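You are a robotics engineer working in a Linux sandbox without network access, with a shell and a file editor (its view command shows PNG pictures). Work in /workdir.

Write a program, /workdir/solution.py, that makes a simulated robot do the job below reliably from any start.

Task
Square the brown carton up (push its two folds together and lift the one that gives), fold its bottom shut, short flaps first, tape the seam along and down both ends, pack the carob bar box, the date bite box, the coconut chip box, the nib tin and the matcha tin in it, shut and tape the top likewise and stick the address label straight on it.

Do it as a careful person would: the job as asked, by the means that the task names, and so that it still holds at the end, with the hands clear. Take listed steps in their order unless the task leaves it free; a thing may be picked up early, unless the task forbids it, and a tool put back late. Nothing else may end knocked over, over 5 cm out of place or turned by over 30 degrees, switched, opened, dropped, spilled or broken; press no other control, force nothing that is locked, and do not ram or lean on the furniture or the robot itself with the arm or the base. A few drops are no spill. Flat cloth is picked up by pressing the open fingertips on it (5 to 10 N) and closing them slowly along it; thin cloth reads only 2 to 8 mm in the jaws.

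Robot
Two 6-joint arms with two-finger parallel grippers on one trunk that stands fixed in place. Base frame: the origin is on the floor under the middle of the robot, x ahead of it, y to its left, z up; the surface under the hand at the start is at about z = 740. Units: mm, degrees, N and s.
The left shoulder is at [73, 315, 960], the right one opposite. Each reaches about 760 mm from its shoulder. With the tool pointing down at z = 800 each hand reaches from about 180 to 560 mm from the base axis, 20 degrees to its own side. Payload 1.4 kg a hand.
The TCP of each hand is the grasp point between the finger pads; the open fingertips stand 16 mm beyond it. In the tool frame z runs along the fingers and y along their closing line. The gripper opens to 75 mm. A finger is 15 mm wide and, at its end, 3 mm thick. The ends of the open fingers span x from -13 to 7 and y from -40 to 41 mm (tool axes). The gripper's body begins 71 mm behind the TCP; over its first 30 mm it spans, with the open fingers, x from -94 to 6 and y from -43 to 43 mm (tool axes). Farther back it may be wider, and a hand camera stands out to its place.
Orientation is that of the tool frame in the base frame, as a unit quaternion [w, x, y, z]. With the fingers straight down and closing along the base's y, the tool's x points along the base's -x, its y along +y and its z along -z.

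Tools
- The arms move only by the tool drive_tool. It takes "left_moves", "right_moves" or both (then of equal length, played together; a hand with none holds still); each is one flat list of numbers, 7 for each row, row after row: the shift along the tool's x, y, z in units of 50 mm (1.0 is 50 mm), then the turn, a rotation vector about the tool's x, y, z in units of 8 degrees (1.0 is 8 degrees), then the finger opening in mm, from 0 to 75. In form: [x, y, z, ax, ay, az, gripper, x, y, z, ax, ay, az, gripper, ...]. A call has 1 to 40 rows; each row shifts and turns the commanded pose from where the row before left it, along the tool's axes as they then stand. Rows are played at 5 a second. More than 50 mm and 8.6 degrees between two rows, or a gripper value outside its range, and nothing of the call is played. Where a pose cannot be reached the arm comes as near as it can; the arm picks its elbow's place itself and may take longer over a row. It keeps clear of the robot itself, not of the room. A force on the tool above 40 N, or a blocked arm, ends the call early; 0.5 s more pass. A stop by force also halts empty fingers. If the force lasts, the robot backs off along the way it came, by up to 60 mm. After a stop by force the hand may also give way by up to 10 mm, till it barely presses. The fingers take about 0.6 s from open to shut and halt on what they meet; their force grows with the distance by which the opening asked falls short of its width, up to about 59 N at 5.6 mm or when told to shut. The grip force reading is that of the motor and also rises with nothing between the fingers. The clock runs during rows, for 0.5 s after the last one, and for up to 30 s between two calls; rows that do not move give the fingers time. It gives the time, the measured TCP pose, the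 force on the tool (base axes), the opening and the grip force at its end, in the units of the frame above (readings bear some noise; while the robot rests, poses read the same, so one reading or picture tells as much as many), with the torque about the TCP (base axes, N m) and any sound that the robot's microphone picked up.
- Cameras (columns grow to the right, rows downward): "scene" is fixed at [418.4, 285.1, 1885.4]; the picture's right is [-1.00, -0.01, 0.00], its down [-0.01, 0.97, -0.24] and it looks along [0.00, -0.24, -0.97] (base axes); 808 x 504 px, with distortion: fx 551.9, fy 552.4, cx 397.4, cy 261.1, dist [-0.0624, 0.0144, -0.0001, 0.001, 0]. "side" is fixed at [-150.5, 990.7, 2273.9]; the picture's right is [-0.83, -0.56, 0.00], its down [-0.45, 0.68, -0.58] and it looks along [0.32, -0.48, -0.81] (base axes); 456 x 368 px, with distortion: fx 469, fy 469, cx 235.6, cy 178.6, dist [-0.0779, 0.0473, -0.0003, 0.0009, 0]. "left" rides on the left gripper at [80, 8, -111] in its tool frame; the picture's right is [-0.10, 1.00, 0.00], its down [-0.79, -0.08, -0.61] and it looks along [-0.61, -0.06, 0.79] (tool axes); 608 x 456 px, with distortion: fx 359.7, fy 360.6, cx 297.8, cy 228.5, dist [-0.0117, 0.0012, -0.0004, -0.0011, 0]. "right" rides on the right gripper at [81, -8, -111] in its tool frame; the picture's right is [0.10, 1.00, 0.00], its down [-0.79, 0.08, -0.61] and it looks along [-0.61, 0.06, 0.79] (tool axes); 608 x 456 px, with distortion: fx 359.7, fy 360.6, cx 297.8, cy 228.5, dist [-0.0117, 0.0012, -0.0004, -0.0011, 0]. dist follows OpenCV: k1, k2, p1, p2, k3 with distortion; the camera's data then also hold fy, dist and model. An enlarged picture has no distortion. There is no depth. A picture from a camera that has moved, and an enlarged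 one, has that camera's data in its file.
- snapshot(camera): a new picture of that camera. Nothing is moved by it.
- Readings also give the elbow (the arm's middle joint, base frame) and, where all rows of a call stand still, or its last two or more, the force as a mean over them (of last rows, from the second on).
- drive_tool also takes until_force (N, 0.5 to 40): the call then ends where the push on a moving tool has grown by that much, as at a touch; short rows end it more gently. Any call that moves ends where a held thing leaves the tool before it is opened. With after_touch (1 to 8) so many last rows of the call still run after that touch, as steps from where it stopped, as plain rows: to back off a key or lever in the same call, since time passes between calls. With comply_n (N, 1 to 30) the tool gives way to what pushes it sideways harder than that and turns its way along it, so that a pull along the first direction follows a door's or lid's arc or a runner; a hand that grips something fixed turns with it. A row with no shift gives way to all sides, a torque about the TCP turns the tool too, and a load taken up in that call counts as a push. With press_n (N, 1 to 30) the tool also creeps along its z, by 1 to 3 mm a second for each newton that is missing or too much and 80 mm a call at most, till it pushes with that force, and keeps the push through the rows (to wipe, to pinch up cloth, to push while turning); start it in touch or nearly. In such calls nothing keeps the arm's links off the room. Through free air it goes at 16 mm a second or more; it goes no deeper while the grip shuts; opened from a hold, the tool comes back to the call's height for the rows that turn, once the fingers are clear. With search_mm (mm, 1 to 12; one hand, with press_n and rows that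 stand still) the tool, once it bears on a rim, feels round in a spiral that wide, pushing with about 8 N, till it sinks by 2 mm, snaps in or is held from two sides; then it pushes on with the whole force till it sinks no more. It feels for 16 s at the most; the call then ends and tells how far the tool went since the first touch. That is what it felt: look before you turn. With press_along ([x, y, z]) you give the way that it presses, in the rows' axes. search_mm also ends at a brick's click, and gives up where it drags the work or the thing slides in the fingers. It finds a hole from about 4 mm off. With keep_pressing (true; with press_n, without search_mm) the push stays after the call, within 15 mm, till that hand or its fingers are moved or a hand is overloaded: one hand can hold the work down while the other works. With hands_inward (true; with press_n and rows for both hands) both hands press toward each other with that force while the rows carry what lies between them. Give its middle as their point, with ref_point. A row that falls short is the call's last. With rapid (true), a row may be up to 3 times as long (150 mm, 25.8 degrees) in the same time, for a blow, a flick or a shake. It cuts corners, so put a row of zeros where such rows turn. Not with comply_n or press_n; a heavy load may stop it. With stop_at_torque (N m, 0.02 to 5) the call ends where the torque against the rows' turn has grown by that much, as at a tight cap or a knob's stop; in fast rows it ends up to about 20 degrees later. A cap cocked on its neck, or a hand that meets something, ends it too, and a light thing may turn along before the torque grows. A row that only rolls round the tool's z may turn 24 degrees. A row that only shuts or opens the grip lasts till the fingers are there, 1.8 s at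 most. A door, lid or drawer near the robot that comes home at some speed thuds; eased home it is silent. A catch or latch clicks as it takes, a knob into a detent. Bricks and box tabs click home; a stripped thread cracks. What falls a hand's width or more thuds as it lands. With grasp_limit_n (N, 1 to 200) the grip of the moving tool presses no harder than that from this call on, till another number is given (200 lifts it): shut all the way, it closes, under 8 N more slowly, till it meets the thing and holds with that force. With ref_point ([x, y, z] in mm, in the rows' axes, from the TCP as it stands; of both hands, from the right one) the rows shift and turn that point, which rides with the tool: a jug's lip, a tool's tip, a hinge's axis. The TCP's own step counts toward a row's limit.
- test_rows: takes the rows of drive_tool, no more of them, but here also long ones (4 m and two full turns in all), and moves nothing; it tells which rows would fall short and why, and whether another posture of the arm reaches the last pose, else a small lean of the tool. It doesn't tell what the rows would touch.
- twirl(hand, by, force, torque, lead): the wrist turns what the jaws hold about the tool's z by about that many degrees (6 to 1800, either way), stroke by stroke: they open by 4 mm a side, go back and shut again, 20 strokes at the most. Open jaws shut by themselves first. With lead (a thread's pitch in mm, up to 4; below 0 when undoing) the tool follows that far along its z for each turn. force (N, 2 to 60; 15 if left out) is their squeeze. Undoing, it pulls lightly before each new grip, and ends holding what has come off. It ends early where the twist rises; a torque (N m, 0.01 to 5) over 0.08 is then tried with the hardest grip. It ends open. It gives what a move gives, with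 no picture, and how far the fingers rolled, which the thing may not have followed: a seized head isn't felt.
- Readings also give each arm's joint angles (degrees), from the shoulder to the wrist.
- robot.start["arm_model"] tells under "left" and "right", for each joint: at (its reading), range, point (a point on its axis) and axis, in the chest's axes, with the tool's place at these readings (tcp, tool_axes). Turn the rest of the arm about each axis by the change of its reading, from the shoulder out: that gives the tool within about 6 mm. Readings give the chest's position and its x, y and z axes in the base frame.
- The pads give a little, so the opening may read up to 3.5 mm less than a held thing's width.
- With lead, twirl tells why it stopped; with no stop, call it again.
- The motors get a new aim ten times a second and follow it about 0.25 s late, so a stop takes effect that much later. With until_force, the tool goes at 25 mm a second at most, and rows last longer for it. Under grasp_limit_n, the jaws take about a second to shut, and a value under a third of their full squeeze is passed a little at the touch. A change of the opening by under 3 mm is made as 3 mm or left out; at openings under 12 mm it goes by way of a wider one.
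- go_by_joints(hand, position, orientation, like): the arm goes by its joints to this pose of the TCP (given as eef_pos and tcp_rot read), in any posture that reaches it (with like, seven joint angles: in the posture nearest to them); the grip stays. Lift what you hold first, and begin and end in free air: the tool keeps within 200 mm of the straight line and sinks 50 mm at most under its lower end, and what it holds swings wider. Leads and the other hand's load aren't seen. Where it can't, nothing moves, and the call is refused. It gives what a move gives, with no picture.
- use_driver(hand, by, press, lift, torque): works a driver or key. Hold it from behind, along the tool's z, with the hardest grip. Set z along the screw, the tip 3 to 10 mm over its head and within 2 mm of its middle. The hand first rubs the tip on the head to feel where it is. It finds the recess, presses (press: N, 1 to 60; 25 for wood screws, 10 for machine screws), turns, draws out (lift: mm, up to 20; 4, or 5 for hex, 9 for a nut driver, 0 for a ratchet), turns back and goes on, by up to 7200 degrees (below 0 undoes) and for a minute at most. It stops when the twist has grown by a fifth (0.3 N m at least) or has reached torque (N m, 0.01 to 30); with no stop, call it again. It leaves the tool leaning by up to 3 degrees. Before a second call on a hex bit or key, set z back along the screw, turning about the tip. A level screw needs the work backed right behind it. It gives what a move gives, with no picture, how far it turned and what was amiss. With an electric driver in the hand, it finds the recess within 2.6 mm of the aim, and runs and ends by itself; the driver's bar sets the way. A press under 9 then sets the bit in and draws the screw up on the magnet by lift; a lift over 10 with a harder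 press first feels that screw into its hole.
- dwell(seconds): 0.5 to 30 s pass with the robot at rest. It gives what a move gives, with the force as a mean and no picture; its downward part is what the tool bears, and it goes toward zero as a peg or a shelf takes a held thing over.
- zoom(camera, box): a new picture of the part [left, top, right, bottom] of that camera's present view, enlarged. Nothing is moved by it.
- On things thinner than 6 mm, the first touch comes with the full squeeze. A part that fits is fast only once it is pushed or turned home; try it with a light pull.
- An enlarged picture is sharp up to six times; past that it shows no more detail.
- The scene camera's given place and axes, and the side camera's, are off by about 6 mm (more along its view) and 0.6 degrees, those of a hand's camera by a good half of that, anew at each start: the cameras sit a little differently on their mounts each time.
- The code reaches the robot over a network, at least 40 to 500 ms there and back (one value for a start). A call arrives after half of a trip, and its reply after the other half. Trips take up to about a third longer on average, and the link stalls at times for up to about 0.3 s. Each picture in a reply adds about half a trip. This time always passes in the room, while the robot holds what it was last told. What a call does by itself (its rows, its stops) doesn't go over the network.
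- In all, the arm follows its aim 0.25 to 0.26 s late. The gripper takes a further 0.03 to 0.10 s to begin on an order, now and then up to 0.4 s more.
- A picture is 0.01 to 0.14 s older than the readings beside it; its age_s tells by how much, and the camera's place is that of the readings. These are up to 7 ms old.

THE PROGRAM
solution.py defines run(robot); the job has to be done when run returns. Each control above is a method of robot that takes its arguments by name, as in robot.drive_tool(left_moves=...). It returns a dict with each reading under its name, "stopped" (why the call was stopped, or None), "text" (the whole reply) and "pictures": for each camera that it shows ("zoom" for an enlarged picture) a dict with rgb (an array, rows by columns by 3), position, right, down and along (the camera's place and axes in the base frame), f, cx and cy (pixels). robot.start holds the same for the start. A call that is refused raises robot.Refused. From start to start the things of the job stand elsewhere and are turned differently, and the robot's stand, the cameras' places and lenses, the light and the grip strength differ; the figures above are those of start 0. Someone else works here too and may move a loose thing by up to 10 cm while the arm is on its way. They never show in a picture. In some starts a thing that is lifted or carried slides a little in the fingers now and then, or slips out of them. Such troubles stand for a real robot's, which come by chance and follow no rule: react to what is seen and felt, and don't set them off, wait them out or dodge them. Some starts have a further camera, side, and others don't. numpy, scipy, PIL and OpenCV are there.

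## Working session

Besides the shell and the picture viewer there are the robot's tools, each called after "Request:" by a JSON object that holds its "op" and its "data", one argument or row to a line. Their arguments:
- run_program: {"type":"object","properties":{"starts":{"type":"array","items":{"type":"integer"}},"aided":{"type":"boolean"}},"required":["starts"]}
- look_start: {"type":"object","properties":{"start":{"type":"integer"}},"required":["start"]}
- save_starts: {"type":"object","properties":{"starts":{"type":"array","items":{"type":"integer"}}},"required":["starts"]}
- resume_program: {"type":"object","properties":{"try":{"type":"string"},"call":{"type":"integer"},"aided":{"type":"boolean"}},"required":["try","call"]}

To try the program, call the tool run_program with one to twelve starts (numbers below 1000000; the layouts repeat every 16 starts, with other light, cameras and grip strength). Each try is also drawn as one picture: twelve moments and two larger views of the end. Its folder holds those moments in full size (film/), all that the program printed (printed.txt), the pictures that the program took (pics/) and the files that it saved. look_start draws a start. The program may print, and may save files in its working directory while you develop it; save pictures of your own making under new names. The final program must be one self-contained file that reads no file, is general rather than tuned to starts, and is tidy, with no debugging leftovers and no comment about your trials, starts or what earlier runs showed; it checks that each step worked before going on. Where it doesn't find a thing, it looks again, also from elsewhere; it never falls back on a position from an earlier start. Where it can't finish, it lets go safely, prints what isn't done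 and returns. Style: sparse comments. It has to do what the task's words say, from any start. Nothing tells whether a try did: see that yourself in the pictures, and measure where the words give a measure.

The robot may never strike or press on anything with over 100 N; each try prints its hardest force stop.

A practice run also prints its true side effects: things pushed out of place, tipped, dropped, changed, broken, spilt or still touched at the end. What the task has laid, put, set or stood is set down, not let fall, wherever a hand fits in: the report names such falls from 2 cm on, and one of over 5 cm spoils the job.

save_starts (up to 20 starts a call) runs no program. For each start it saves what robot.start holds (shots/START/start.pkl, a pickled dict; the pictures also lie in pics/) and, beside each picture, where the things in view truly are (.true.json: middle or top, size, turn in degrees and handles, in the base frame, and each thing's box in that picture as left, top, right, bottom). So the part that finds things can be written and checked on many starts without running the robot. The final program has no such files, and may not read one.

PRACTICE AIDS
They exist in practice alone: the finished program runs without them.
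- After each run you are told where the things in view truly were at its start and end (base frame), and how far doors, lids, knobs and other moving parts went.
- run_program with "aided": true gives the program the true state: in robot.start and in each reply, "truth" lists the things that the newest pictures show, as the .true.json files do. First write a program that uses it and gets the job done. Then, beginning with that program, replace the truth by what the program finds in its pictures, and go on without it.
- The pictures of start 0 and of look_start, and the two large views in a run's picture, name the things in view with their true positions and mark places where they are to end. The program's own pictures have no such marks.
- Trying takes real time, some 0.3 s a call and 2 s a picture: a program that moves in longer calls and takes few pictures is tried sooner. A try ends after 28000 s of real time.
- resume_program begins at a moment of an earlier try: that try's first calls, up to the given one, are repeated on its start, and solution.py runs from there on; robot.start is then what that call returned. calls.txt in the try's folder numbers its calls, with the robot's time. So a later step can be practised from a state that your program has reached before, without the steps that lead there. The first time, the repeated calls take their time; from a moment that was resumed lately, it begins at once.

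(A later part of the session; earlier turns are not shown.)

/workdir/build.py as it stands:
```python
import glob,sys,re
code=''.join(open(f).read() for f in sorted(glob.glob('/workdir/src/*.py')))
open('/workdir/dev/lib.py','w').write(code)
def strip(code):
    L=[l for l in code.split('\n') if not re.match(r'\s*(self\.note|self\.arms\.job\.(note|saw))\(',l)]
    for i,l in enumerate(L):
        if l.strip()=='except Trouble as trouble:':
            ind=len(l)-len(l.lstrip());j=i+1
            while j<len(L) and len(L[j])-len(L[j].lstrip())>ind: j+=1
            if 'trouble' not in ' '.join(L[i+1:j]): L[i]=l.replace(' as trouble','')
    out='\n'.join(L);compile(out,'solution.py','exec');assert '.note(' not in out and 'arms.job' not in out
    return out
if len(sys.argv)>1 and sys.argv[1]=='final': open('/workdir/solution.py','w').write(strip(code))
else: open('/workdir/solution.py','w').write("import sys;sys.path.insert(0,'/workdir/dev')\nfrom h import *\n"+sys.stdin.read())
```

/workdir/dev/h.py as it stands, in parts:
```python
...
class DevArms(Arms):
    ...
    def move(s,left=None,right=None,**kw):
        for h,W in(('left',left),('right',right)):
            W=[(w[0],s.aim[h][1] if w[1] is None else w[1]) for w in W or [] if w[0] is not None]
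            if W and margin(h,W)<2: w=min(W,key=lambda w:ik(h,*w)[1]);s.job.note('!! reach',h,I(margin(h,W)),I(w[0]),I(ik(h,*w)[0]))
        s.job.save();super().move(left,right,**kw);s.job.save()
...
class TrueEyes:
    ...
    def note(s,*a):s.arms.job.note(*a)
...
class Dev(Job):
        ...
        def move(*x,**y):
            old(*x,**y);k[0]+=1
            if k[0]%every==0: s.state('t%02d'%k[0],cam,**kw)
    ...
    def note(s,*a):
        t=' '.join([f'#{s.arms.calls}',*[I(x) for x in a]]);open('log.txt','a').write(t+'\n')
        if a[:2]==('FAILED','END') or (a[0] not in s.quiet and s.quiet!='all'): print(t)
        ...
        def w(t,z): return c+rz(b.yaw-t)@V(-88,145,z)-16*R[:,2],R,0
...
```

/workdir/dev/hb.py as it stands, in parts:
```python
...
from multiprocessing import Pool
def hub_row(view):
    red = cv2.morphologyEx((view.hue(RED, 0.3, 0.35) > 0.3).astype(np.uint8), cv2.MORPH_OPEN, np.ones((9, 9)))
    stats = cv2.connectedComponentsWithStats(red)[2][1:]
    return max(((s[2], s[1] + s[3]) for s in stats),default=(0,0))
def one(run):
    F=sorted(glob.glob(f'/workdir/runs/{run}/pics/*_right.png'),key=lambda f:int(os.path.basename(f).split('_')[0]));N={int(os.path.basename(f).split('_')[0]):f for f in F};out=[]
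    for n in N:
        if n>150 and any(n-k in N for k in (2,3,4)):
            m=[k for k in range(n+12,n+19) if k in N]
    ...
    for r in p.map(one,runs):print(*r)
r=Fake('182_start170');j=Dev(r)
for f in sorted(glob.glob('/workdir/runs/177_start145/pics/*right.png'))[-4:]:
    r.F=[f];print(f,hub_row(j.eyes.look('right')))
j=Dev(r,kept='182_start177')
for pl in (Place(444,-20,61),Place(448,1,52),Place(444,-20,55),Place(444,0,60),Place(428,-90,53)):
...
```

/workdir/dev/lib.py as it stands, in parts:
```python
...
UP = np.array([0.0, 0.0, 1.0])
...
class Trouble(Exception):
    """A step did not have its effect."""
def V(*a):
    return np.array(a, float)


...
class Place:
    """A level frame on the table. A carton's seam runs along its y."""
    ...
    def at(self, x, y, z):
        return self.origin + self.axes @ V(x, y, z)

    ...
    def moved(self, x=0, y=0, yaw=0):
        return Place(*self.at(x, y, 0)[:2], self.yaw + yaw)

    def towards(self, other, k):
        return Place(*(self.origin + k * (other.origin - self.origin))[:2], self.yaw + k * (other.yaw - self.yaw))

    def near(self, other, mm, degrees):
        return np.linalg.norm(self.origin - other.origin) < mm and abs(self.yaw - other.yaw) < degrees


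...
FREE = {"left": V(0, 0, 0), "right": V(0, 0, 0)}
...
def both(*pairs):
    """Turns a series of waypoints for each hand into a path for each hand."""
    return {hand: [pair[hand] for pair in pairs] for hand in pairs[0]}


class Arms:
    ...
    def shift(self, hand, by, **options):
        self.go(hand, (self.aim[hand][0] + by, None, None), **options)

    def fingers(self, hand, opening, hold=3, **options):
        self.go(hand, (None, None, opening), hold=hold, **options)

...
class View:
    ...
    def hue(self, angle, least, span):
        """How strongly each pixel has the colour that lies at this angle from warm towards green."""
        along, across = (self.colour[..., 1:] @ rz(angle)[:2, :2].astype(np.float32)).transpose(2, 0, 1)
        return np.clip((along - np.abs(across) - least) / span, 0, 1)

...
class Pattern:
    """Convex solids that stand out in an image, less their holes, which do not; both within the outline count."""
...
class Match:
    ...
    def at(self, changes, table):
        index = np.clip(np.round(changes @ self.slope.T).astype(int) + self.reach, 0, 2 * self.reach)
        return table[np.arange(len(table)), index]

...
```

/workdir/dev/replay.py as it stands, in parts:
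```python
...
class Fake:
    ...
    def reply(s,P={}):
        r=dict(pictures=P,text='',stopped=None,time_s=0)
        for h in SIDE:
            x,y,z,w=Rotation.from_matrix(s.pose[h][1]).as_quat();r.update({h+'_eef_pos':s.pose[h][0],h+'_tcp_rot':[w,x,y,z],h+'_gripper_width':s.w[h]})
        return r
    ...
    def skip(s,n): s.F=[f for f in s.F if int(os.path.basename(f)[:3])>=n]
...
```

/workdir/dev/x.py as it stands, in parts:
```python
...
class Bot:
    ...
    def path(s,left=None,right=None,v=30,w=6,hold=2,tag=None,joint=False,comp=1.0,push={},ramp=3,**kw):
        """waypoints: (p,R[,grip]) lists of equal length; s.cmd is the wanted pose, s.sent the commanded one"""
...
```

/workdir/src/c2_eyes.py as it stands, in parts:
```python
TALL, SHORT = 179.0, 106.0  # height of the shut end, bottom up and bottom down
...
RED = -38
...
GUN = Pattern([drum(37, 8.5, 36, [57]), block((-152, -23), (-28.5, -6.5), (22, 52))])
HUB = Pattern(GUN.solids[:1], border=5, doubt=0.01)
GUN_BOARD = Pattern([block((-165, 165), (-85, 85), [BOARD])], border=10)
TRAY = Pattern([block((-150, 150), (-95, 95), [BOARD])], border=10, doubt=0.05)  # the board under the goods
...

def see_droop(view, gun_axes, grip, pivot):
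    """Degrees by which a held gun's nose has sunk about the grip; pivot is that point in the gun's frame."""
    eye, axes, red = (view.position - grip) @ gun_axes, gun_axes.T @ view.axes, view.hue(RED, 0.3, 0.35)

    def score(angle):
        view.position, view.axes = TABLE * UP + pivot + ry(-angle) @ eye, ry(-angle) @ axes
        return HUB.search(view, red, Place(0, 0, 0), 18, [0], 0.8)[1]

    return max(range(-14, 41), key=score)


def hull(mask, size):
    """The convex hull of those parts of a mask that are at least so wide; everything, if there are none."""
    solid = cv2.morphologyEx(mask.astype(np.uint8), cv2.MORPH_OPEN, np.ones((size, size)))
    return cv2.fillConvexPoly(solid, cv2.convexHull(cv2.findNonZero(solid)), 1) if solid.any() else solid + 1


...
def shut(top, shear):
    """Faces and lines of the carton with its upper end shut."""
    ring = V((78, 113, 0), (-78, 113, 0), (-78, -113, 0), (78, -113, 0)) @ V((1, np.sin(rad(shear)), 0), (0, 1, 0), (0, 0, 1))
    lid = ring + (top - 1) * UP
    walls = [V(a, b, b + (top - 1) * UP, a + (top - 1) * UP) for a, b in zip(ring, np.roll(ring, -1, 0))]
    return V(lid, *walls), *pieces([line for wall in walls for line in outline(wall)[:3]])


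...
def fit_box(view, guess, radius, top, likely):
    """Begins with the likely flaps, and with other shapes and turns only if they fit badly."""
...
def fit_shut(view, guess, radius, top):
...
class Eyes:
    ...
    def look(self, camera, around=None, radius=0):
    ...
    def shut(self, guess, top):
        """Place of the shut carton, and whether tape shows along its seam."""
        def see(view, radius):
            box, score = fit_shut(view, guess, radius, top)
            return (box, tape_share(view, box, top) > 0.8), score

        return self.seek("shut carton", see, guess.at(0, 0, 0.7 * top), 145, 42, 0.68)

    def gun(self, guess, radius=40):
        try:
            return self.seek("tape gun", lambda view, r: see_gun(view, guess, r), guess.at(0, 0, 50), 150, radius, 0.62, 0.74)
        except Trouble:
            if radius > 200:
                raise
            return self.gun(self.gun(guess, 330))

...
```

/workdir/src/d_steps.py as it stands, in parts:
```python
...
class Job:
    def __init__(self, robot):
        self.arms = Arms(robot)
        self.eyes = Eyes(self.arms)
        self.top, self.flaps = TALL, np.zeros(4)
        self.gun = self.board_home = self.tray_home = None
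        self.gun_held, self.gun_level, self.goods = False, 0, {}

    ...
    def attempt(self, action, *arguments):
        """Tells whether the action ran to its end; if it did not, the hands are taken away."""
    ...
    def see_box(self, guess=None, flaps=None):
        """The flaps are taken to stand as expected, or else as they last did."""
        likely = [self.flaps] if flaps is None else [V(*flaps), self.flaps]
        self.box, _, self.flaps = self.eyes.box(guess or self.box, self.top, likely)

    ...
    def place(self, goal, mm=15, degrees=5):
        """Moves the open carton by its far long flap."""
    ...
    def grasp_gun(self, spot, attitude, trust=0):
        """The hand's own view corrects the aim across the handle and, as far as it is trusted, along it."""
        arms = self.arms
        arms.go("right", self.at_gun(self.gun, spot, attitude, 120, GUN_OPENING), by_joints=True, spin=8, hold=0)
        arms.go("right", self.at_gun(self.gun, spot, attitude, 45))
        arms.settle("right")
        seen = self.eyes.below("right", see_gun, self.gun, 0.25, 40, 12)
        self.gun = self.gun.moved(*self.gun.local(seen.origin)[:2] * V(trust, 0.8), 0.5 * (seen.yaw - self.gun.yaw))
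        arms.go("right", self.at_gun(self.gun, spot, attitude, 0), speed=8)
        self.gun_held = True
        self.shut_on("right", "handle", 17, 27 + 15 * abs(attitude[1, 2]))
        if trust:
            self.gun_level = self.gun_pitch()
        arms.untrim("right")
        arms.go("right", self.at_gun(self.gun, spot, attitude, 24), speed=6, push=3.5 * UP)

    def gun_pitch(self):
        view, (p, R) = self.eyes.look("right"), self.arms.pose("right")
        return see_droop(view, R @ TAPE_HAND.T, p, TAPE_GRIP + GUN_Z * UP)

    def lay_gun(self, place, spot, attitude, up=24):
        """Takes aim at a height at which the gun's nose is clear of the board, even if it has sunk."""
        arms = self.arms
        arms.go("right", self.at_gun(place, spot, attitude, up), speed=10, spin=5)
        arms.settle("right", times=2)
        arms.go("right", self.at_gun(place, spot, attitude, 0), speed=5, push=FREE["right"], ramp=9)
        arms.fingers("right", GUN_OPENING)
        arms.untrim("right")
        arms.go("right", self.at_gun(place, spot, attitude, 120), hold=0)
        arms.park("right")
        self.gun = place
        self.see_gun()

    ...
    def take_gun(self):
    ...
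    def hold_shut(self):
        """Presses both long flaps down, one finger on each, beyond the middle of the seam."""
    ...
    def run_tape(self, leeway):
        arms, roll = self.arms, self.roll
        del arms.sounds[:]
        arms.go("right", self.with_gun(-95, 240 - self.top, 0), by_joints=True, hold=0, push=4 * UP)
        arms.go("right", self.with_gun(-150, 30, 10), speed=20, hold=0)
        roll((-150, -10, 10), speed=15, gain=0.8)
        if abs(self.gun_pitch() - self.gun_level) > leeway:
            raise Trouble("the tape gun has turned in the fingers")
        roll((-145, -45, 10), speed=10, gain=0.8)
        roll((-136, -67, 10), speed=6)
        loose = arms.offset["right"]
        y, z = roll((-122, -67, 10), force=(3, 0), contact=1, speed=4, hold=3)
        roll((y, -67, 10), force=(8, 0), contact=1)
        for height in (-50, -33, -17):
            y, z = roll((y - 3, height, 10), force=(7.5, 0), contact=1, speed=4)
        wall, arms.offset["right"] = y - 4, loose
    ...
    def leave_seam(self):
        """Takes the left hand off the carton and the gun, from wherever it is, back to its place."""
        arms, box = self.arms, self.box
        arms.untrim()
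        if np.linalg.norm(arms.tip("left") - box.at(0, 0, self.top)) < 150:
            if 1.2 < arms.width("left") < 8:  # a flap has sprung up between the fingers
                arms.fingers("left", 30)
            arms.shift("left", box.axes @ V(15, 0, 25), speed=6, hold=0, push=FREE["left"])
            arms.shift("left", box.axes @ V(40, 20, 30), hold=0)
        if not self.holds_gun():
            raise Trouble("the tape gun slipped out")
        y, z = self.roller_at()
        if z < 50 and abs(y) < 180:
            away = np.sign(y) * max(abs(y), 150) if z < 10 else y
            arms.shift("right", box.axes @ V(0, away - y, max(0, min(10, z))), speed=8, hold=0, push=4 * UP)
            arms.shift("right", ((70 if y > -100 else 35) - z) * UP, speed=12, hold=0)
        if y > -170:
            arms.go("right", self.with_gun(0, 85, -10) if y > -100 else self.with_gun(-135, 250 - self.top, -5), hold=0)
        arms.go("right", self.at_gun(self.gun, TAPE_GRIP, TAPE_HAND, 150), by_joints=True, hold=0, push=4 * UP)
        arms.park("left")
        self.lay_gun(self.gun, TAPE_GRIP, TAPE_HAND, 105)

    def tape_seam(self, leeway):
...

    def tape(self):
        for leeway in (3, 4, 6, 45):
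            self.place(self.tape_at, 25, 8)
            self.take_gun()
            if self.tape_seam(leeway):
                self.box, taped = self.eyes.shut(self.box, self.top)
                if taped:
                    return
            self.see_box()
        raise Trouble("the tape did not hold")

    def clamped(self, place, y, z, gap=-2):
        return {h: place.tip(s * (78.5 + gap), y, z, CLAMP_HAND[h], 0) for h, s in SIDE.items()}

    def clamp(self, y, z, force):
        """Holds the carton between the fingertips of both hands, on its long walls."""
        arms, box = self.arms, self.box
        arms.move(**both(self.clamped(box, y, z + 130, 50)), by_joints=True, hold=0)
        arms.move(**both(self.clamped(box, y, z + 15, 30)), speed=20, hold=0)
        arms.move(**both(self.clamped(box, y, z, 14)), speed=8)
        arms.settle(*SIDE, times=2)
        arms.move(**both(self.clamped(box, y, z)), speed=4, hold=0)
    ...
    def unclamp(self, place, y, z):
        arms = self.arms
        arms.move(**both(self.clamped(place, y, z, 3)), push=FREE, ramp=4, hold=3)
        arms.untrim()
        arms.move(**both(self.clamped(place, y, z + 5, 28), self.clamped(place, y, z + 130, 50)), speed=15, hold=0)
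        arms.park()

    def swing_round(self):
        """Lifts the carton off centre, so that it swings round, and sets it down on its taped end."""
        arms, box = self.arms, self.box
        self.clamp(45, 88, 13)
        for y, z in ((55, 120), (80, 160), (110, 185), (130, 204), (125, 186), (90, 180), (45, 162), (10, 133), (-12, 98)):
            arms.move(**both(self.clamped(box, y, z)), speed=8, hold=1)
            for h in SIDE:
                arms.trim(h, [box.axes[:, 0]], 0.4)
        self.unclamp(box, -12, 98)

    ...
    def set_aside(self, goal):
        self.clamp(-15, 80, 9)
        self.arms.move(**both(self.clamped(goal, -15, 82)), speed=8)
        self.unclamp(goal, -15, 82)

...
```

```bash
cd /workdir; grep -n "clamp(\|^CLAMP_HAND\|^TALL\|HUB\|gun_level\|gun_pitch" src/*.py dev/h.py; python - <<'E'
import sys,re;sys.path.insert(0,'dev'); from ed import Ed
s=open('src/c2_eyes.py').read()
a=s.index('def see_droop');b=s.index('def hull(')
with Ed('src/c2_eyes.py') as e:
    e.rep(s[a:b],'''def hub_row(view):
    """The row down to which a held gun's hub, its widest red part, reaches in the hand's picture."""
    red = cv2.morphologyEx((view.hue(RED, 0.3, 0.35) > 0.3).astype(np.uint8), cv2.MORPH_OPEN, np.ones((9, 9)))
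    parts = cv2.connectedComponentsWithStats(red)[2][1:]
    return max(((width, top + height) for _, top, width, height, _ in parts), default=(0, 0))[1]


''')
    e.rep('HUB = Pattern(GUN.solids[:1], border=5, doubt=0.01)\n','')
    e.rep('''    def gun(self, guess, radius=40):
''','''    def stays_shut(self, guess, top, flaps):
        """Place of the carton if its flaps look flat rather than sprung up."""
        view = self.look("scene", guess.at(0, 0, 0.7 * top), 190)
        box, score = fit_shut(view, guess, 45, top)
        sprung = fit_box(view, guess, 45, top, [flaps])[1]
        self.arms.job.note("stays shut", box, score * 100, sprung * 100)
        return box if score > max(sprung, 0.68) else None

    def gun(self, guess, radius=40):
''')
s=open('src/d_steps.py').read()
a=s.index('    def gun_pitch');b=s.index('    def lay_gun')
c=s.index('    def tape(self):');d=s.index('    def clamped(')
with Ed('src/d_steps.py') as e:
    e.rep(s[a:b],'')
    e.rep('self.gun_level = self.gun_pitch()','self.hub_row = hub_row(self.eyes.look("right"))')
    e.rep('''abs(self.gun_pitch() - self.gun_level) > leeway:
            raise Trouble("the tape gun has turned in the fingers")''','''abs(hub_row(self.eyes.look("right")) - self.hub_row) > leeway:
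            raise Trouble("the tape gun has shifted in the fingers")''')
    e.rep('''                arms.fingers("left", 30)
            arms.shift("left", box.axes @ V(15, 0, 25), speed=6, hold=0, push=FREE["left"])
''','''                arms.fingers("left", 30)
            astride = arms.grip["left"] > 40
            arms.shift("left", box.axes @ (75 * UP if astride else V(15, 0, 25)), speed=6, hold=0, push=FREE["left"])
''')
    e.rep(s[c:d],'''    def tape(self):
        """A pass that fails may leave enough tape to keep the flaps down; the next one goes over it."""
        stuck = None
        for leeway in (10, 10, 20, np.inf):
            if not stuck:
                self.place(self.tape_at, 20, 6)
            elif not self.box.near(self.tape_at, 20, 6):
                self.attempt(self.move_shut, self.tape_at)
                self.box = self.eyes.shut(self.box, self.top)[0]
            self.take_gun()
            if self.tape_seam(leeway):
                self.box, taped = self.eyes.shut(self.box, self.top)
                if taped:
                    return
            if stuck := self.eyes.stays_shut(self.box, self.top, self.flaps):
                self.box = stuck
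            else:
                self.see_box()
        raise Trouble("the tape did not hold")

''')
    e.rep('''    def swing_round(self):
''','''    def move_shut(self, goal):
        z = min(88, self.top - 30)
        self.clamp(10, z, 9)
        self.arms.move(**both(*[self.clamped(self.box.towards(goal, k), 10, z) for k in (0.5, 1)]), speed=6, spin=2)
        self.box = goal
        self.unclamp(goal, 10, z)

    def swing_round(self):
''')
E
sed -i 's/gun_level/hub_row/g' src/d_steps.py; grep -n "hub_row" src/*.py; python build.py </dev/null >/dev/null; python build.py final; cd dev; cat > ss.py <<'E'
from replay import *
from multiprocessing import Pool
def one(a):
    run,n,pl,top=a
    os.makedirs('/tmp/'+run,exist_ok=True);os.chdir('/tmp/'+run)
    r=Fake(run);j=Dev(r,kept=run);j.quiet=("saw",);r.skip(n)
    return run,n,str(j.eyes.stays_shut(Place(*pl),top,V(50,48,85,93)))
with Pool(6) as p:
    for x in p.map(one,[('182_start170',368,(408,-11,62),TALL),('182_start170',452,(404,-22,64),TALL),('182_start177',338,(444,-20,61),TALL),('182_start177',428,(448,1,52),TALL),('182_start177',270,(444,-20,61),TALL),('182_start170',289,(408,-11,62),TALL)]):print(*x)
r=Fake('182_start177');j=Dev(r,kept='182_start177')
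for top in (TALL,SHORT):
    j.top=top;j.box=Place(448,1,52);j.move_shut(j.tape_at);print('moved',top)
j.hold_shut();j.arms.grip['right']=0;r.w['right']=22;j.arms.now=r.reply();print(j.arms.grip)
try:j.leave_seam()
except Exception as e:print(type(e),e)
E
timeout 100 python ss.py 2>&1 | tail -30; grep -h -B12 "^#[0-9]* shut " ../runs/1[67]*/printed.txt | grep "saw carton" | tail -30 | cut -c1-110
```

```text
src/c2_eyes.py:2:TALL, SHORT = 179.0, 106.0  # height of the shut end, bottom up and bottom down
src/c2_eyes.py:10:HUB = Pattern(GUN.solids[:1], border=5, doubt=0.01)
src/c2_eyes.py:45:        return HUB.search(view, red, Place(0, 0, 0), 18, [0], 0.8)[1]
src/d_steps.py:13:CLAMP_HAND = {"left": rz(210) @ ry(-60) @ DOWN @ rz(-45), "right": rz(15) @ ry(-55) @ DOWN @ rz(100)}
src/d_steps.py:106:        self.gun_held, self.gun_level, self.goods = False, 0, {}
src/d_steps.py:632:            self.gun_level = self.gun_pitch()
src/d_steps.py:636:    def gun_pitch(self):
src/d_steps.py:756:        if abs(self.gun_pitch() - self.gun_level) > leeway:
src/d_steps.py:847:    def clamp(self, y, z, force):
src/d_steps.py:857:    def unclamp(self, place, y, z):
src/d_steps.py:867:        self.clamp(45, 88, 13)
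src/d_steps.py:872:        self.unclamp(box, -12, 98)
src/d_steps.py:1046:        self.clamp(-15, 80, 9)
src/d_steps.py:1048:        self.unclamp(goal, -15, 82)
src/c2_eyes.py:38:def hub_row(view):
src/d_steps.py:106:        self.gun_held, self.hub_row, self.goods = False, 0, {}
src/d_steps.py:632:            self.hub_row = hub_row(self.eyes.look("right"))
src/d_steps.py:752:        if abs(hub_row(self.eyes.look("right")) - self.hub_row) > leeway:
#13 ## 
moved 179.0
#15 !! reach left -11 521,122,954 6,70,15,98,30,-49
#16 ## 
#17 ## 
#18 ## 
#19 ## 
#20 ## 
#21 ## 
#22 ## 
#23 ## 
#24 ## 
#25 ## 
#26 ## 
moved 106.0
#29 ## 
#30 ## 
#31 ## 
#32 ## 
#33 ## 
#34 ## 
#35 ## 
#36 ## 
#36 shut 8,92,-71
{'left': 54.0, 'right': 0}
#37 ## 
#38 ## 
#39 ## 
#39 !! reach right -27 357,-375,927 -22,-6,125,53,84,145
<class 'lib.Trouble'> the right hand cannot reach there
#29 saw carton scene 446,12,45 1 53,54,94,74 0.85 err -2,-4,0 true l90 b52 f52 l87 -
#40 saw carton scene 439,-24,60 0 53,53,94,74 0.86 err -2,-4,0 true l90 b52 f51 l87 r87
```

```bash
cd /workdir; grep -n "self.clamp(-15" -B8 -A22 src/d_steps.py; cd dev; timeout 100 python ss.py 2>&1 | grep -v "## " | head -16
```

```text
1051-        for _ in range(4):
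1052-            self.see_gun()
1053-            if self.gun.near(self.gun_home, 26, 12):
1054-                return
1055-            self.turn_gun(self.gun_home)
1056-        raise Trouble("the tape gun would not go back")
1057-
1058-    def set_aside(self, goal):
1059:        self.clamp(-15, 80, 9)
1060-        self.arms.move(**both(self.clamped(goal, -15, 82)), speed=8)
1061-        self.unclamp(goal, -15, 82)
1062-
1063-    def tray_back(self):
1064-        """Moves the carton off the place of the goods' board, and that board back."""
1065-        if not self.tray_home:
1066-            return
1067-        for _ in range(4):
1068-            x, y, _ = self.tray_home.local(self.box.origin)
1069-            if y < -195:
1070-                self.move_board(TRAY, self.tray, self.tray_home)
1071-                return
1072-            goal = Place(*self.tray_home.at(x + 25, -220, 0)[:2], self.box.yaw)
1073-            self.attempt(self.set_aside, goal)
1074-            self.box = self.eyes.shut(goal, self.top)[0]
1075-        raise Trouble("the carton would not make way for the goods' board")
1076-
1077-    def give_up(self):
1078-        for step in (self.withdraw, self.board_back, self.gun_back)[:3 if self.gun else 1]:
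1079-            with suppress(Trouble):
1080-                step()
1081-
#3 stays shut 445,-1,53 82 72
#3 stays shut 403,-23,64 76 80
#3 stays shut 412,-40,52 70 84
#3 stays shut 424,-62,49 46 71
#3 stays shut 407,-12,62 79 82
#3 stays shut 443,-19,61 77 83
182_start170 368 None
182_start170 452 None
182_start177 338 None
182_start177 428 445,-1,53
182_start177 270 None
182_start170 289 None
#2 !! reach left -13 521,122,966 6,68,15,100,30,-49
moved 179.0
#15 !! reach left -11 521,122,954 6,70,15,98,30,-49
moved 106.0
```

```bash
cd /workdir; python - <<'E'
import sys,re;sys.path.insert(0,'dev'); from ed import Ed
s=open('src/d_steps.py').read()
a=s.index('    def move_shut');b=s.index('    def swing_round')
with Ed('src/d_steps.py') as e:
    e.rep(s[a:b],'')
    e.rep('self.attempt(self.move_shut, self.tape_at)\n                self.box = self.eyes.shut(self.box, self.top)[0]','self.attempt(self.move_shut, self.tape_at)\n                self.box = self.eyes.shut(self.tape_at, self.top)[0]')
    e.rep('def set_aside(self, goal)','def move_shut(self, goal)')
    e.rep('self.set_aside, goal','self.move_shut, goal')
s=open('src/c2_eyes.py').read()
a=s.index('        view = self.look("scene", guess.at(0, 0, 0.7 * top), 190)');b=s.index('    def gun(self, guess')
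with Ed('src/c2_eyes.py') as e:
    e.rep(s[a:b],'''        view = self.look("scene", guess.at(0, 0, 0.7 * top), 230)
        searches = ((0, 45), (0, 130), (-20, 130), (20, 130))
        box, score = max((fit_shut(view, guess.moved(yaw=turn), r, top) for turn, r in searches), key=lambda fit: fit[1])
        sprung = fit_box(view, guess, 45, top, [flaps])[1]
        self.arms.job.note("stays shut", box, score * 100, sprung * 100)
        return box if score > max(sprung + 0.03, 0.68) else None

''')
E
python build.py </dev/null >/dev/null; python build.py final; cd dev; sed -i '/^r=Fake/,$d' ss.py; time timeout 100 python ss.py 2>&1 | grep -v "## " | head -16
```

```text
#3 stays shut 403,-23,64 76 80
#3 stays shut 407,-12,62 79 82
#3 stays shut 390,-69,43 56 71
#3 stays shut 445,-1,53 82 72
#3 stays shut 412,-40,52 70 84
182_start170 368 None
182_start170 452 None
182_start177 338 None
182_start177 428 445,-1,53
182_start177 270 None
182_start170 289 None
real	1m20.576s
user	2m28.213s
sys	0m8.016s
```

View /workdir/runs/182_start170/pics/452_zoom.png

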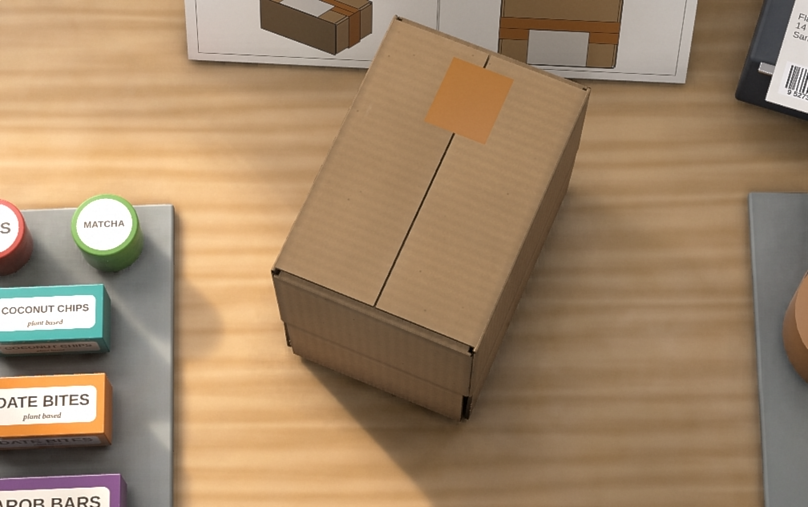

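```bash
cd /workdir; python - <<'E'
import sys,re;sys.path.insert(0,'dev'); from ed import Ed
with Ed('src/c2_eyes.py') as e:
    e.rep('''0.7 * top), 230)
        searches = ((0, 45), (0, 130), (-20, 130), (20, 130))
        box, score = max((fit_shut(view, guess.moved(yaw=turn), r, top) for turn, r in searches), key=lambda fit: fit[1])
''','''0.7 * top), 190)
        box, score = fit_shut(view, guess, 45, top)
''')
E
python build.py </dev/null >/dev/null; python build.py final; cd dev; sed -i 's/r.skip(n)$/j.arms.park();r.skip(n);j.note=lambda *a:print(run,n,*a) if a[0]=="stays shut" else 0/' ss.py; time OMP_NUM_THREADS=1 OPENBLAS_NUM_THREADS=1 timeout 100 python ss.py 2>&1 | grep "182_" | head -16
```

```text
182_start170 368 stays shut 403,-22,64 79.21150280450881 84.64519145962409
182_start177 428 stays shut 448,0,52 81.97039097035298 73.76751876462257
182_start177 338 stays shut 418,-44,52 61.81582752234345 81.07857808887094
182_start170 289 stays shut 408,-11,62 81.15839970366291 83.72213957310217
182_start177 270 stays shut 446,-20,60 75.45980542729168 80.41804643712388
182_start170 368 None
182_start170 452 443,-41,69
182_start177 338 None
182_start177 428 448,0,52
182_start177 270 None
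182_start170 289 None
real	0m51.295s
user	1m38.690s
sys	0m1.553s
```

```bash
cd /workdir; python build.py final; diff final_182.py solution.py; python -c "import ast;ast.parse(open('solution.py').read())"; cp solution.py final_183.py; cp -r src src_old15
```

```text
627d626
< HUB = Pattern(GUN.solids[:1], border=5, doubt=0.01)
656,664c655,659
< def see_droop(view, gun_axes, grip, pivot):
<     """Degrees by which a held gun's nose has sunk about the grip; pivot is that point in the gun's frame."""
<     eye, axes, red = (view.position - grip) @ gun_axes, gun_axes.T @ view.axes, view.hue(RED, 0.3, 0.35)
< 
<     def score(angle):
<         view.position, view.axes = TABLE * UP + pivot + ry(-angle) @ eye, ry(-angle) @ axes
<         return HUB.search(view, red, Place(0, 0, 0), 18, [0], 0.8)[1]
< 
<     return max(range(-14, 41), key=score)
---
> def hub_row(view):
>     """The row down to which a held gun's hub, its widest red part, reaches in the hand's picture."""
>     red = cv2.morphologyEx((view.hue(RED, 0.3, 0.35) > 0.3).astype(np.uint8), cv2.MORPH_OPEN, np.ones((9, 9)))
>     parts = cv2.connectedComponentsWithStats(red)[2][1:]
>     return max(((width, top + height) for _, top, width, height, _ in parts), default=(0, 0))[1]
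1133a1129,1135
>     def stays_shut(self, guess, top, flaps):
>         """Place of the carton if its flaps look flat rather than sprung up."""
>         view = self.look("scene", guess.at(0, 0, 0.7 * top), 190)
>         box, score = fit_shut(view, guess, 45, top)
>         sprung = fit_box(view, guess, 45, top, [flaps])[1]
>         return box if score > max(sprung + 0.03, 0.68) else None
> 
1261c1263
<         self.gun_held, self.gun_level, self.goods = False, 0, {}
---
>         self.gun_held, self.hub_row, self.goods = False, 0, {}
1772c1774
<             self.gun_level = self.gun_pitch()
---
>             self.hub_row = hub_row(self.eyes.look("right"))
1776,1779d1777
<     def gun_pitch(self):
<         view, (p, R) = self.eyes.look("right"), self.arms.pose("right")
<         return see_droop(view, R @ TAPE_HAND.T, p, TAPE_GRIP + GUN_Z * UP)
< 
1893,1894c1891,1892
<         if abs(self.gun_pitch() - self.gun_level) > leeway:
<             raise Trouble("the tape gun has turned in the fingers")
---
>         if abs(hub_row(self.eyes.look("right")) - self.hub_row) > leeway:
>             raise Trouble("the tape gun has shifted in the fingers")
1944c1942,1943
<             arms.shift("left", box.axes @ V(15, 0, 25), speed=6, hold=0, push=FREE["left"])
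---
>             astride = arms.grip["left"] > 40
>             arms.shift("left", box.axes @ (75 * UP if astride else V(15, 0, 25)), speed=6, hold=0, push=FREE["left"])
1970,1971c1969,1976
<         for leeway in (3, 4, 6, 45):
<             self.place(self.tape_at, 25, 8)
---
>         """A pass that fails may leave enough tape to keep the flaps down; the next one goes over it."""
>         stuck = None
>         for leeway in (10, 10, 20, np.inf):
>             if not stuck:
>                 self.place(self.tape_at, 20, 6)
>             elif not self.box.near(self.tape_at, 20, 6):
>                 self.attempt(self.move_shut, self.tape_at)
>                 self.box = self.eyes.shut(self.tape_at, self.top)[0]
1977c1982,1985
<             self.see_box()
---
>             if stuck := self.eyes.stays_shut(self.box, self.top, self.flaps):
>                 self.box = stuck
>             else:
>                 self.see_box()
2179c2187
<     def set_aside(self, goal):
---
>     def move_shut(self, goal):
2194c2202
<             self.attempt(self.set_aside, goal)
---
>             self.attempt(self.move_shut, goal)
```

Request:
{"op": "run_program", "data": {
  "starts": [170,177,179,180,181,182,183,184,185,186,188,189]
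}}

```text
start 170: the program ran to its end; ended at 1026 s after 409 calls; force stops 0; side effects: tape gun is still touched; picture: runs/183_start170/film.png
truly, at the start (base frame, mm): brown carton middle [339.0, -28.0, 742.0], turned -88.0 degrees; carob bar box middle [232.0, 255.0, 764.0], turned -86.0 degrees; brown carton inside top [295.0, -30.0, 818.0], turned -88.0 degrees; date bite box middle [312.0, 260.0, 766.0], turned -86.0 degrees; coconut chip box middle [387.0, 265.0, 766.0], turned -86.0 degrees; nib tin middle [456.0, 314.0, 767.0], turned -86.0 degrees; matcha tin middle [462.0, 224.0, 767.0], turned -86.0 degrees; address label middle [610.0, -352.0, 815.0], turned -108.0 degrees; brown carton front bottom flap middle [251.0, -31.0, 742.0], turned to 0.0 degrees (shut 90.0, open 0.0); brown carton left bottom flap middle [253.0, 4.0, 748.0], turned to 0.0 degrees (shut 90.0, open 0.0); brown carton left wall middle [338.0, 7.0, 748.0], turned to 2.0 degrees (shut 90.0, open 0.0); brown carton back bottom flap middle [255.0, -181.0, 751.0], turned to 0.0 degrees (shut 90.0, open 0.0); brown carton back wall middle [344.0, -178.0, 751.0], turned to 178.0 degrees (shut 90.0, open 0.0); brown carton left top flap middle [423.0, 9.0, 748.0], turned to 0.0 degrees (shut 90.0, open 0.0); snack board middle [342.0, 262.0, 744.0], turned -86.0 degrees; brown carton front top flap middle [428.0, -26.0, 742.0], turned to 0.0 degrees (shut 90.0, open 0.0)
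truly, at the end (base frame, mm): brown carton middle [378.0, -72.0, 866.0], turned -30.0 degrees; carob bar box middle [232.0, 255.0, 764.0], turned -86.0 degrees; brown carton inside top [416.0, -5.0, 911.0], turned -30.0 degrees; date bite box middle [312.0, 260.0, 766.0], turned -86.0 degrees; coconut chip box middle [387.0, 265.0, 766.0], turned -86.0 degrees; nib tin middle [456.0, 314.0, 767.0], turned -86.0 degrees; matcha tin middle [462.0, 224.0, 767.0], turned -86.0 degrees; address label middle [610.0, -352.0, 815.0], turned -108.0 degrees; tape gun board middle [353.0, -380.0, 744.0], turned -90.0 degrees; snack board middle [342.0, 262.0, 744.0], turned -86.0 degrees; red tape gun middle [239.0, 126.0, 819.0], turned -4.0 degrees; brown carton front bottom flap middle [393.0, -46.0, 941.0], turned to 51.9 degrees (shut 90.0, open 0.0)
truly, parts that move: brown carton front bottom flap turns from 90 (shut) to 0 (open) degrees: 0 at the start, -14.2 to 90.3 on the way, 51.9 at the end; brown carton left bottom flap turns from 90 (shut) to 0 (open) degrees: 0 at the start, 0 to 98.2 on the way, 87.6 at the end; brown carton left wall turns from 90 (shut) to 0 (open) degrees: 2 at the start, 2 to 135 on the way, 89.3 at the end; brown carton back bottom flap turns from 90 (shut) to 0 (open) degrees: 0 at the start, -30.7 to 90.3 on the way, 52 at the end; brown carton back wall turns from 90 (shut) to 0 (open) degrees: 178 at the start, 45 to 178 on the way, 90.7 at the end; brown carton left top flap turns from 90 (shut) to 0 (open) degrees: 0 at the start, 0 to 1.6 on the way, 1.3 at the end; brown carton front top flap turns from 90 (shut) to 0 (open) degrees: 0 at the start, -0.4 to 2 on the way, 1.7 at the end; brown carton back top flap turns from 90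 (shut) to 0 (open) degrees: 0 at the start, -2.7 to 3 on the way, -1.1 at the end
Stopped, because the tape gun was not found. Not done: tape the bottom, turn it over, pack it, fold the top, tape the top, put the tape gun back, stick the label on straight, tidy up.

start 177: the program ran to its end; ended at 1673 s after 721 calls; force stops 0; side effects: none; picture: runs/183_start177/film.png
truly, at the start (base frame, mm): brown carton middle [408.0, 44.0, 742.0], turned -111.0 degrees; carob bar box middle [272.0, 303.0, 764.0], turned -91.0 degrees; brown carton inside top [366.0, 60.0, 818.0], turned -111.0 degrees; date bite box middle [352.0, 302.0, 766.0], turned -91.0 degrees; coconut chip box middle [427.0, 301.0, 766.0], turned -91.0 degrees; nib tin middle [499.0, 344.0, 767.0], turned -91.0 degrees; matcha tin middle [498.0, 254.0, 767.0], turned -91.0 degrees; address label middle [671.0, -341.0, 815.0], turned -76.0 degrees; brown carton back bottom flap middle [271.0, -64.0, 751.0], turned to 0.0 degrees (shut 90.0, open 0.0); brown carton back wall middle [354.0, -96.0, 751.0], turned to 178.0 degrees (shut 90.0, open 0.0); brown carton front bottom flap middle [325.0, 76.0, 742.0], turned to 0.0 degrees (shut 90.0, open 0.0); brown carton left bottom flap middle [342.0, 107.0, 748.0], turned to 0.0 degrees (shut 90.0, open 0.0); brown carton left wall middle [421.0, 77.0, 748.0], turned to 2.0 degrees (shut 90.0, open 0.0); brown carton back top flap middle [437.0, -128.0, 751.0], turned to 0.0 degrees (shut 90.0, open 0.0); brown carton front top flap middle [491.0, 12.0, 742.0], turned to 0.0 degrees (shut 90.0, open 0.0); brown carton left top flap middle [500.0, 46.0, 748.0], turned to 0.0 degrees (shut 90.0, open 0.0)
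truly, at the end (base frame, mm): brown carton middle [401.0, -77.0, 792.0], turned 150.0 degrees; carob bar box middle [475.0, 6.0, 763.0], turned -28.0 degrees; brown carton inside top [439.0, -10.0, 748.0], turned 150.0 degrees; date bite box middle [440.0, -56.0, 764.0], turned -29.0 degrees; coconut chip box middle [436.0, -55.0, 800.0], turned -29.0 degrees; nib tin middle [502.0, -8.0, 799.0], turned -124.0 degrees; matcha tin middle [446.0, 19.0, 796.0], turned -109.0 degrees; address label middle [426.0, -31.0, 845.0], turned -119.0 degrees; snack board middle [382.0, 301.0, 744.0], turned -91.0 degrees; red tape gun middle [391.0, -339.0, 777.0], turned 13.0 degrees; tape gun board middle [392.0, -331.0, 744.0], turned -85.0 degrees
truly, parts that move: brown carton back bottom flap turns from 90 (shut) to 0 (open) degrees: 0 at the start, -32.8 to 90.3 on the way, 90 at the end; brown carton back wall turns from 90 (shut) to 0 (open) degrees: 178 at the start, 45 to 178 on the way, 92.6 at the end; brown carton front bottom flap turns from 90 (shut) to 0 (open) degrees: 0 at the start, -11.7 to 90.3 on the way, 90 at the end; brown carton left bottom flap turns from 90 (shut) to 0 (open) degrees: 0 at the start, 0 to 97.6 on the way, 89.7 at the end; brown carton left wall turns from 90 (shut) to 0 (open) degrees: 2 at the start, 2 to 135 on the way, 87.4 at the end; brown carton back top flap turns from 90 (shut) to 0 (open) degrees: 0 at the start, -1.8 to 90.3 on the way, 90.2 at the end; brown carton front top flap turns from 90 (shut) to 0 (open) degrees: 0 at the start, -11.9 to 90.3 on the way, 90.2 at the end; brown carton left top flap turns from 90 (shut) to 0 (open) degrees: 0 at the start, -4.6 to 100 on the way, 89.9 at the end
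The carton is packed, taped and labelled.

start 179: the program ran to its end; ended at 1368 s after 437 calls; force stops 2, the hardest at 40 N; side effects: none; picture: runs/183_start179/film.png
truly, at the start (base frame, mm): brown carton middle [519.0, 74.0, 742.0], turned -88.0 degrees; carob bar box middle [370.0, 363.0, 764.0], turned -97.0 degrees; brown carton inside top [474.0, 72.0, 818.0], turned -88.0 degrees; date bite box middle [449.0, 353.0, 766.0], turned -97.0 degrees; coconut chip box middle [523.0, 344.0, 766.0], turned -97.0 degrees; nib tin middle [601.0, 379.0, 767.0], turned -97.0 degrees; matcha tin middle [589.0, 290.0, 767.0], turned -97.0 degrees; address label middle [762.0, -243.0, 815.0], turned -104.0 degrees; brown carton back bottom flap middle [435.0, -79.0, 751.0], turned to 0.0 degrees (shut 90.0, open 0.0); brown carton right bottom flap middle [441.0, -114.0, 744.0], turned to -0.0 degrees (shut 90.0, open 0.0); brown carton front bottom flap middle [430.0, 71.0, 742.0], turned to 0.0 degrees (shut 90.0, open 0.0); brown carton left bottom flap middle [433.0, 106.0, 748.0], turned to 0.0 degrees (shut 90.0, open 0.0); brown carton back wall middle [524.0, -76.0, 751.0], turned to 178.0 degrees (shut 90.0, open 0.0); brown carton left wall middle [518.0, 109.0, 748.0], turned to 2.0 degrees (shut 90.0, open 0.0); snack board middle [479.0, 349.0, 744.0], turned -97.0 degrees; brown carton back top flap middle [613.0, -73.0, 751.0], turned to 0.0 degrees (shut 90.0, open 0.0)
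truly, at the end (base frame, mm): brown carton middle [286.0, 56.0, 866.0], turned -72.0 degrees; carob bar box middle [370.0, 363.0, 764.0], turned -97.0 degrees; brown carton inside top [359.0, 79.0, 911.0], turned -72.0 degrees; date bite box middle [449.0, 353.0, 766.0], turned -97.0 degrees; coconut chip box middle [523.0, 344.0, 766.0], turned -97.0 degrees; nib tin middle [601.0, 379.0, 767.0], turned -97.0 degrees; matcha tin middle [589.0, 290.0, 767.0], turned -97.0 degrees; address label middle [762.0, -243.0, 815.0], turned -104.0 degrees; brown carton left bottom flap middle [332.0, 164.0, 946.0], turned to 30.8 degrees (shut 90.0, open 0.0); brown carton left wall middle [327.0, 182.0, 866.0], turned to 87.0 degrees (shut 90.0, open 0.0); red tape gun middle [514.0, -318.0, 777.0], turned 13.0 degrees; tape gun board middle [515.0, -312.0, 744.0], turned -87.0 degrees; brown carton left top flap middle [327.0, 182.0, 782.0], turned to 1.2 degrees (shut 90.0, open 0.0); snack board middle [479.0, 349.0, 744.0], turned -97.0 degrees; brown carton right bottom flap middle [393.0, -28.0, 951.0], turned to 4.1 degrees (shut 90.0, open 0.0); brown carton front bottom flap middle [285.0, 56.0, 955.0], turned to -1.4 degrees (shut 90.0, open 0.0)
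truly, parts that move: brown carton back bottom flap turns from 90 (shut) to 0 (open) degrees: 0 at the start, -33.9 to 20.1 on the way, 1.7 at the end; brown carton right bottom flap turns from 90 (shut) to 0 (open) degrees: -0 at the start, -0.4 to 15.5 on the way, 4.1 at the end; brown carton front bottom flap turns from 90 (shut) to 0 (open) degrees: 0 at the start, -2.3 to 0.3 on the way, -1.4 at the end; brown carton left bottom flap turns from 90 (shut) to 0 (open) degrees: 0 at the start, -0.5 to 62 on the way, 30.8 at the end; brown carton back wall turns from 90 (shut) to 0 (open) degrees: 178 at the start, 45 to 178 on the way, 93 at the end; brown carton left wall turns from 90 (shut) to 0 (open) degrees: 2 at the start, 2 to 135 on the way, 87 at the end; brown carton back top flap turns from 90 (shut) to 0 (open) degrees: 0 at the start, 0 to 1.6 on the way, 1 at the end; brown carton left top flap turns from 90 (shut) to 0 (open) degrees: 0 at the start, -0.1 to 1.7 on the way, 1.2 at the end
Stopped, because the flaps would not stay folded. Not done: fold the bottom, tape the bottom, turn it over, pack it, fold the top, tape the top, put the tape gun back, stick the label on straight, tidy up.

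start 180: the program ran to its end; ended at 1620 s after 666 calls; force stops 0; side effects: none; picture: runs/183_start180/film.png
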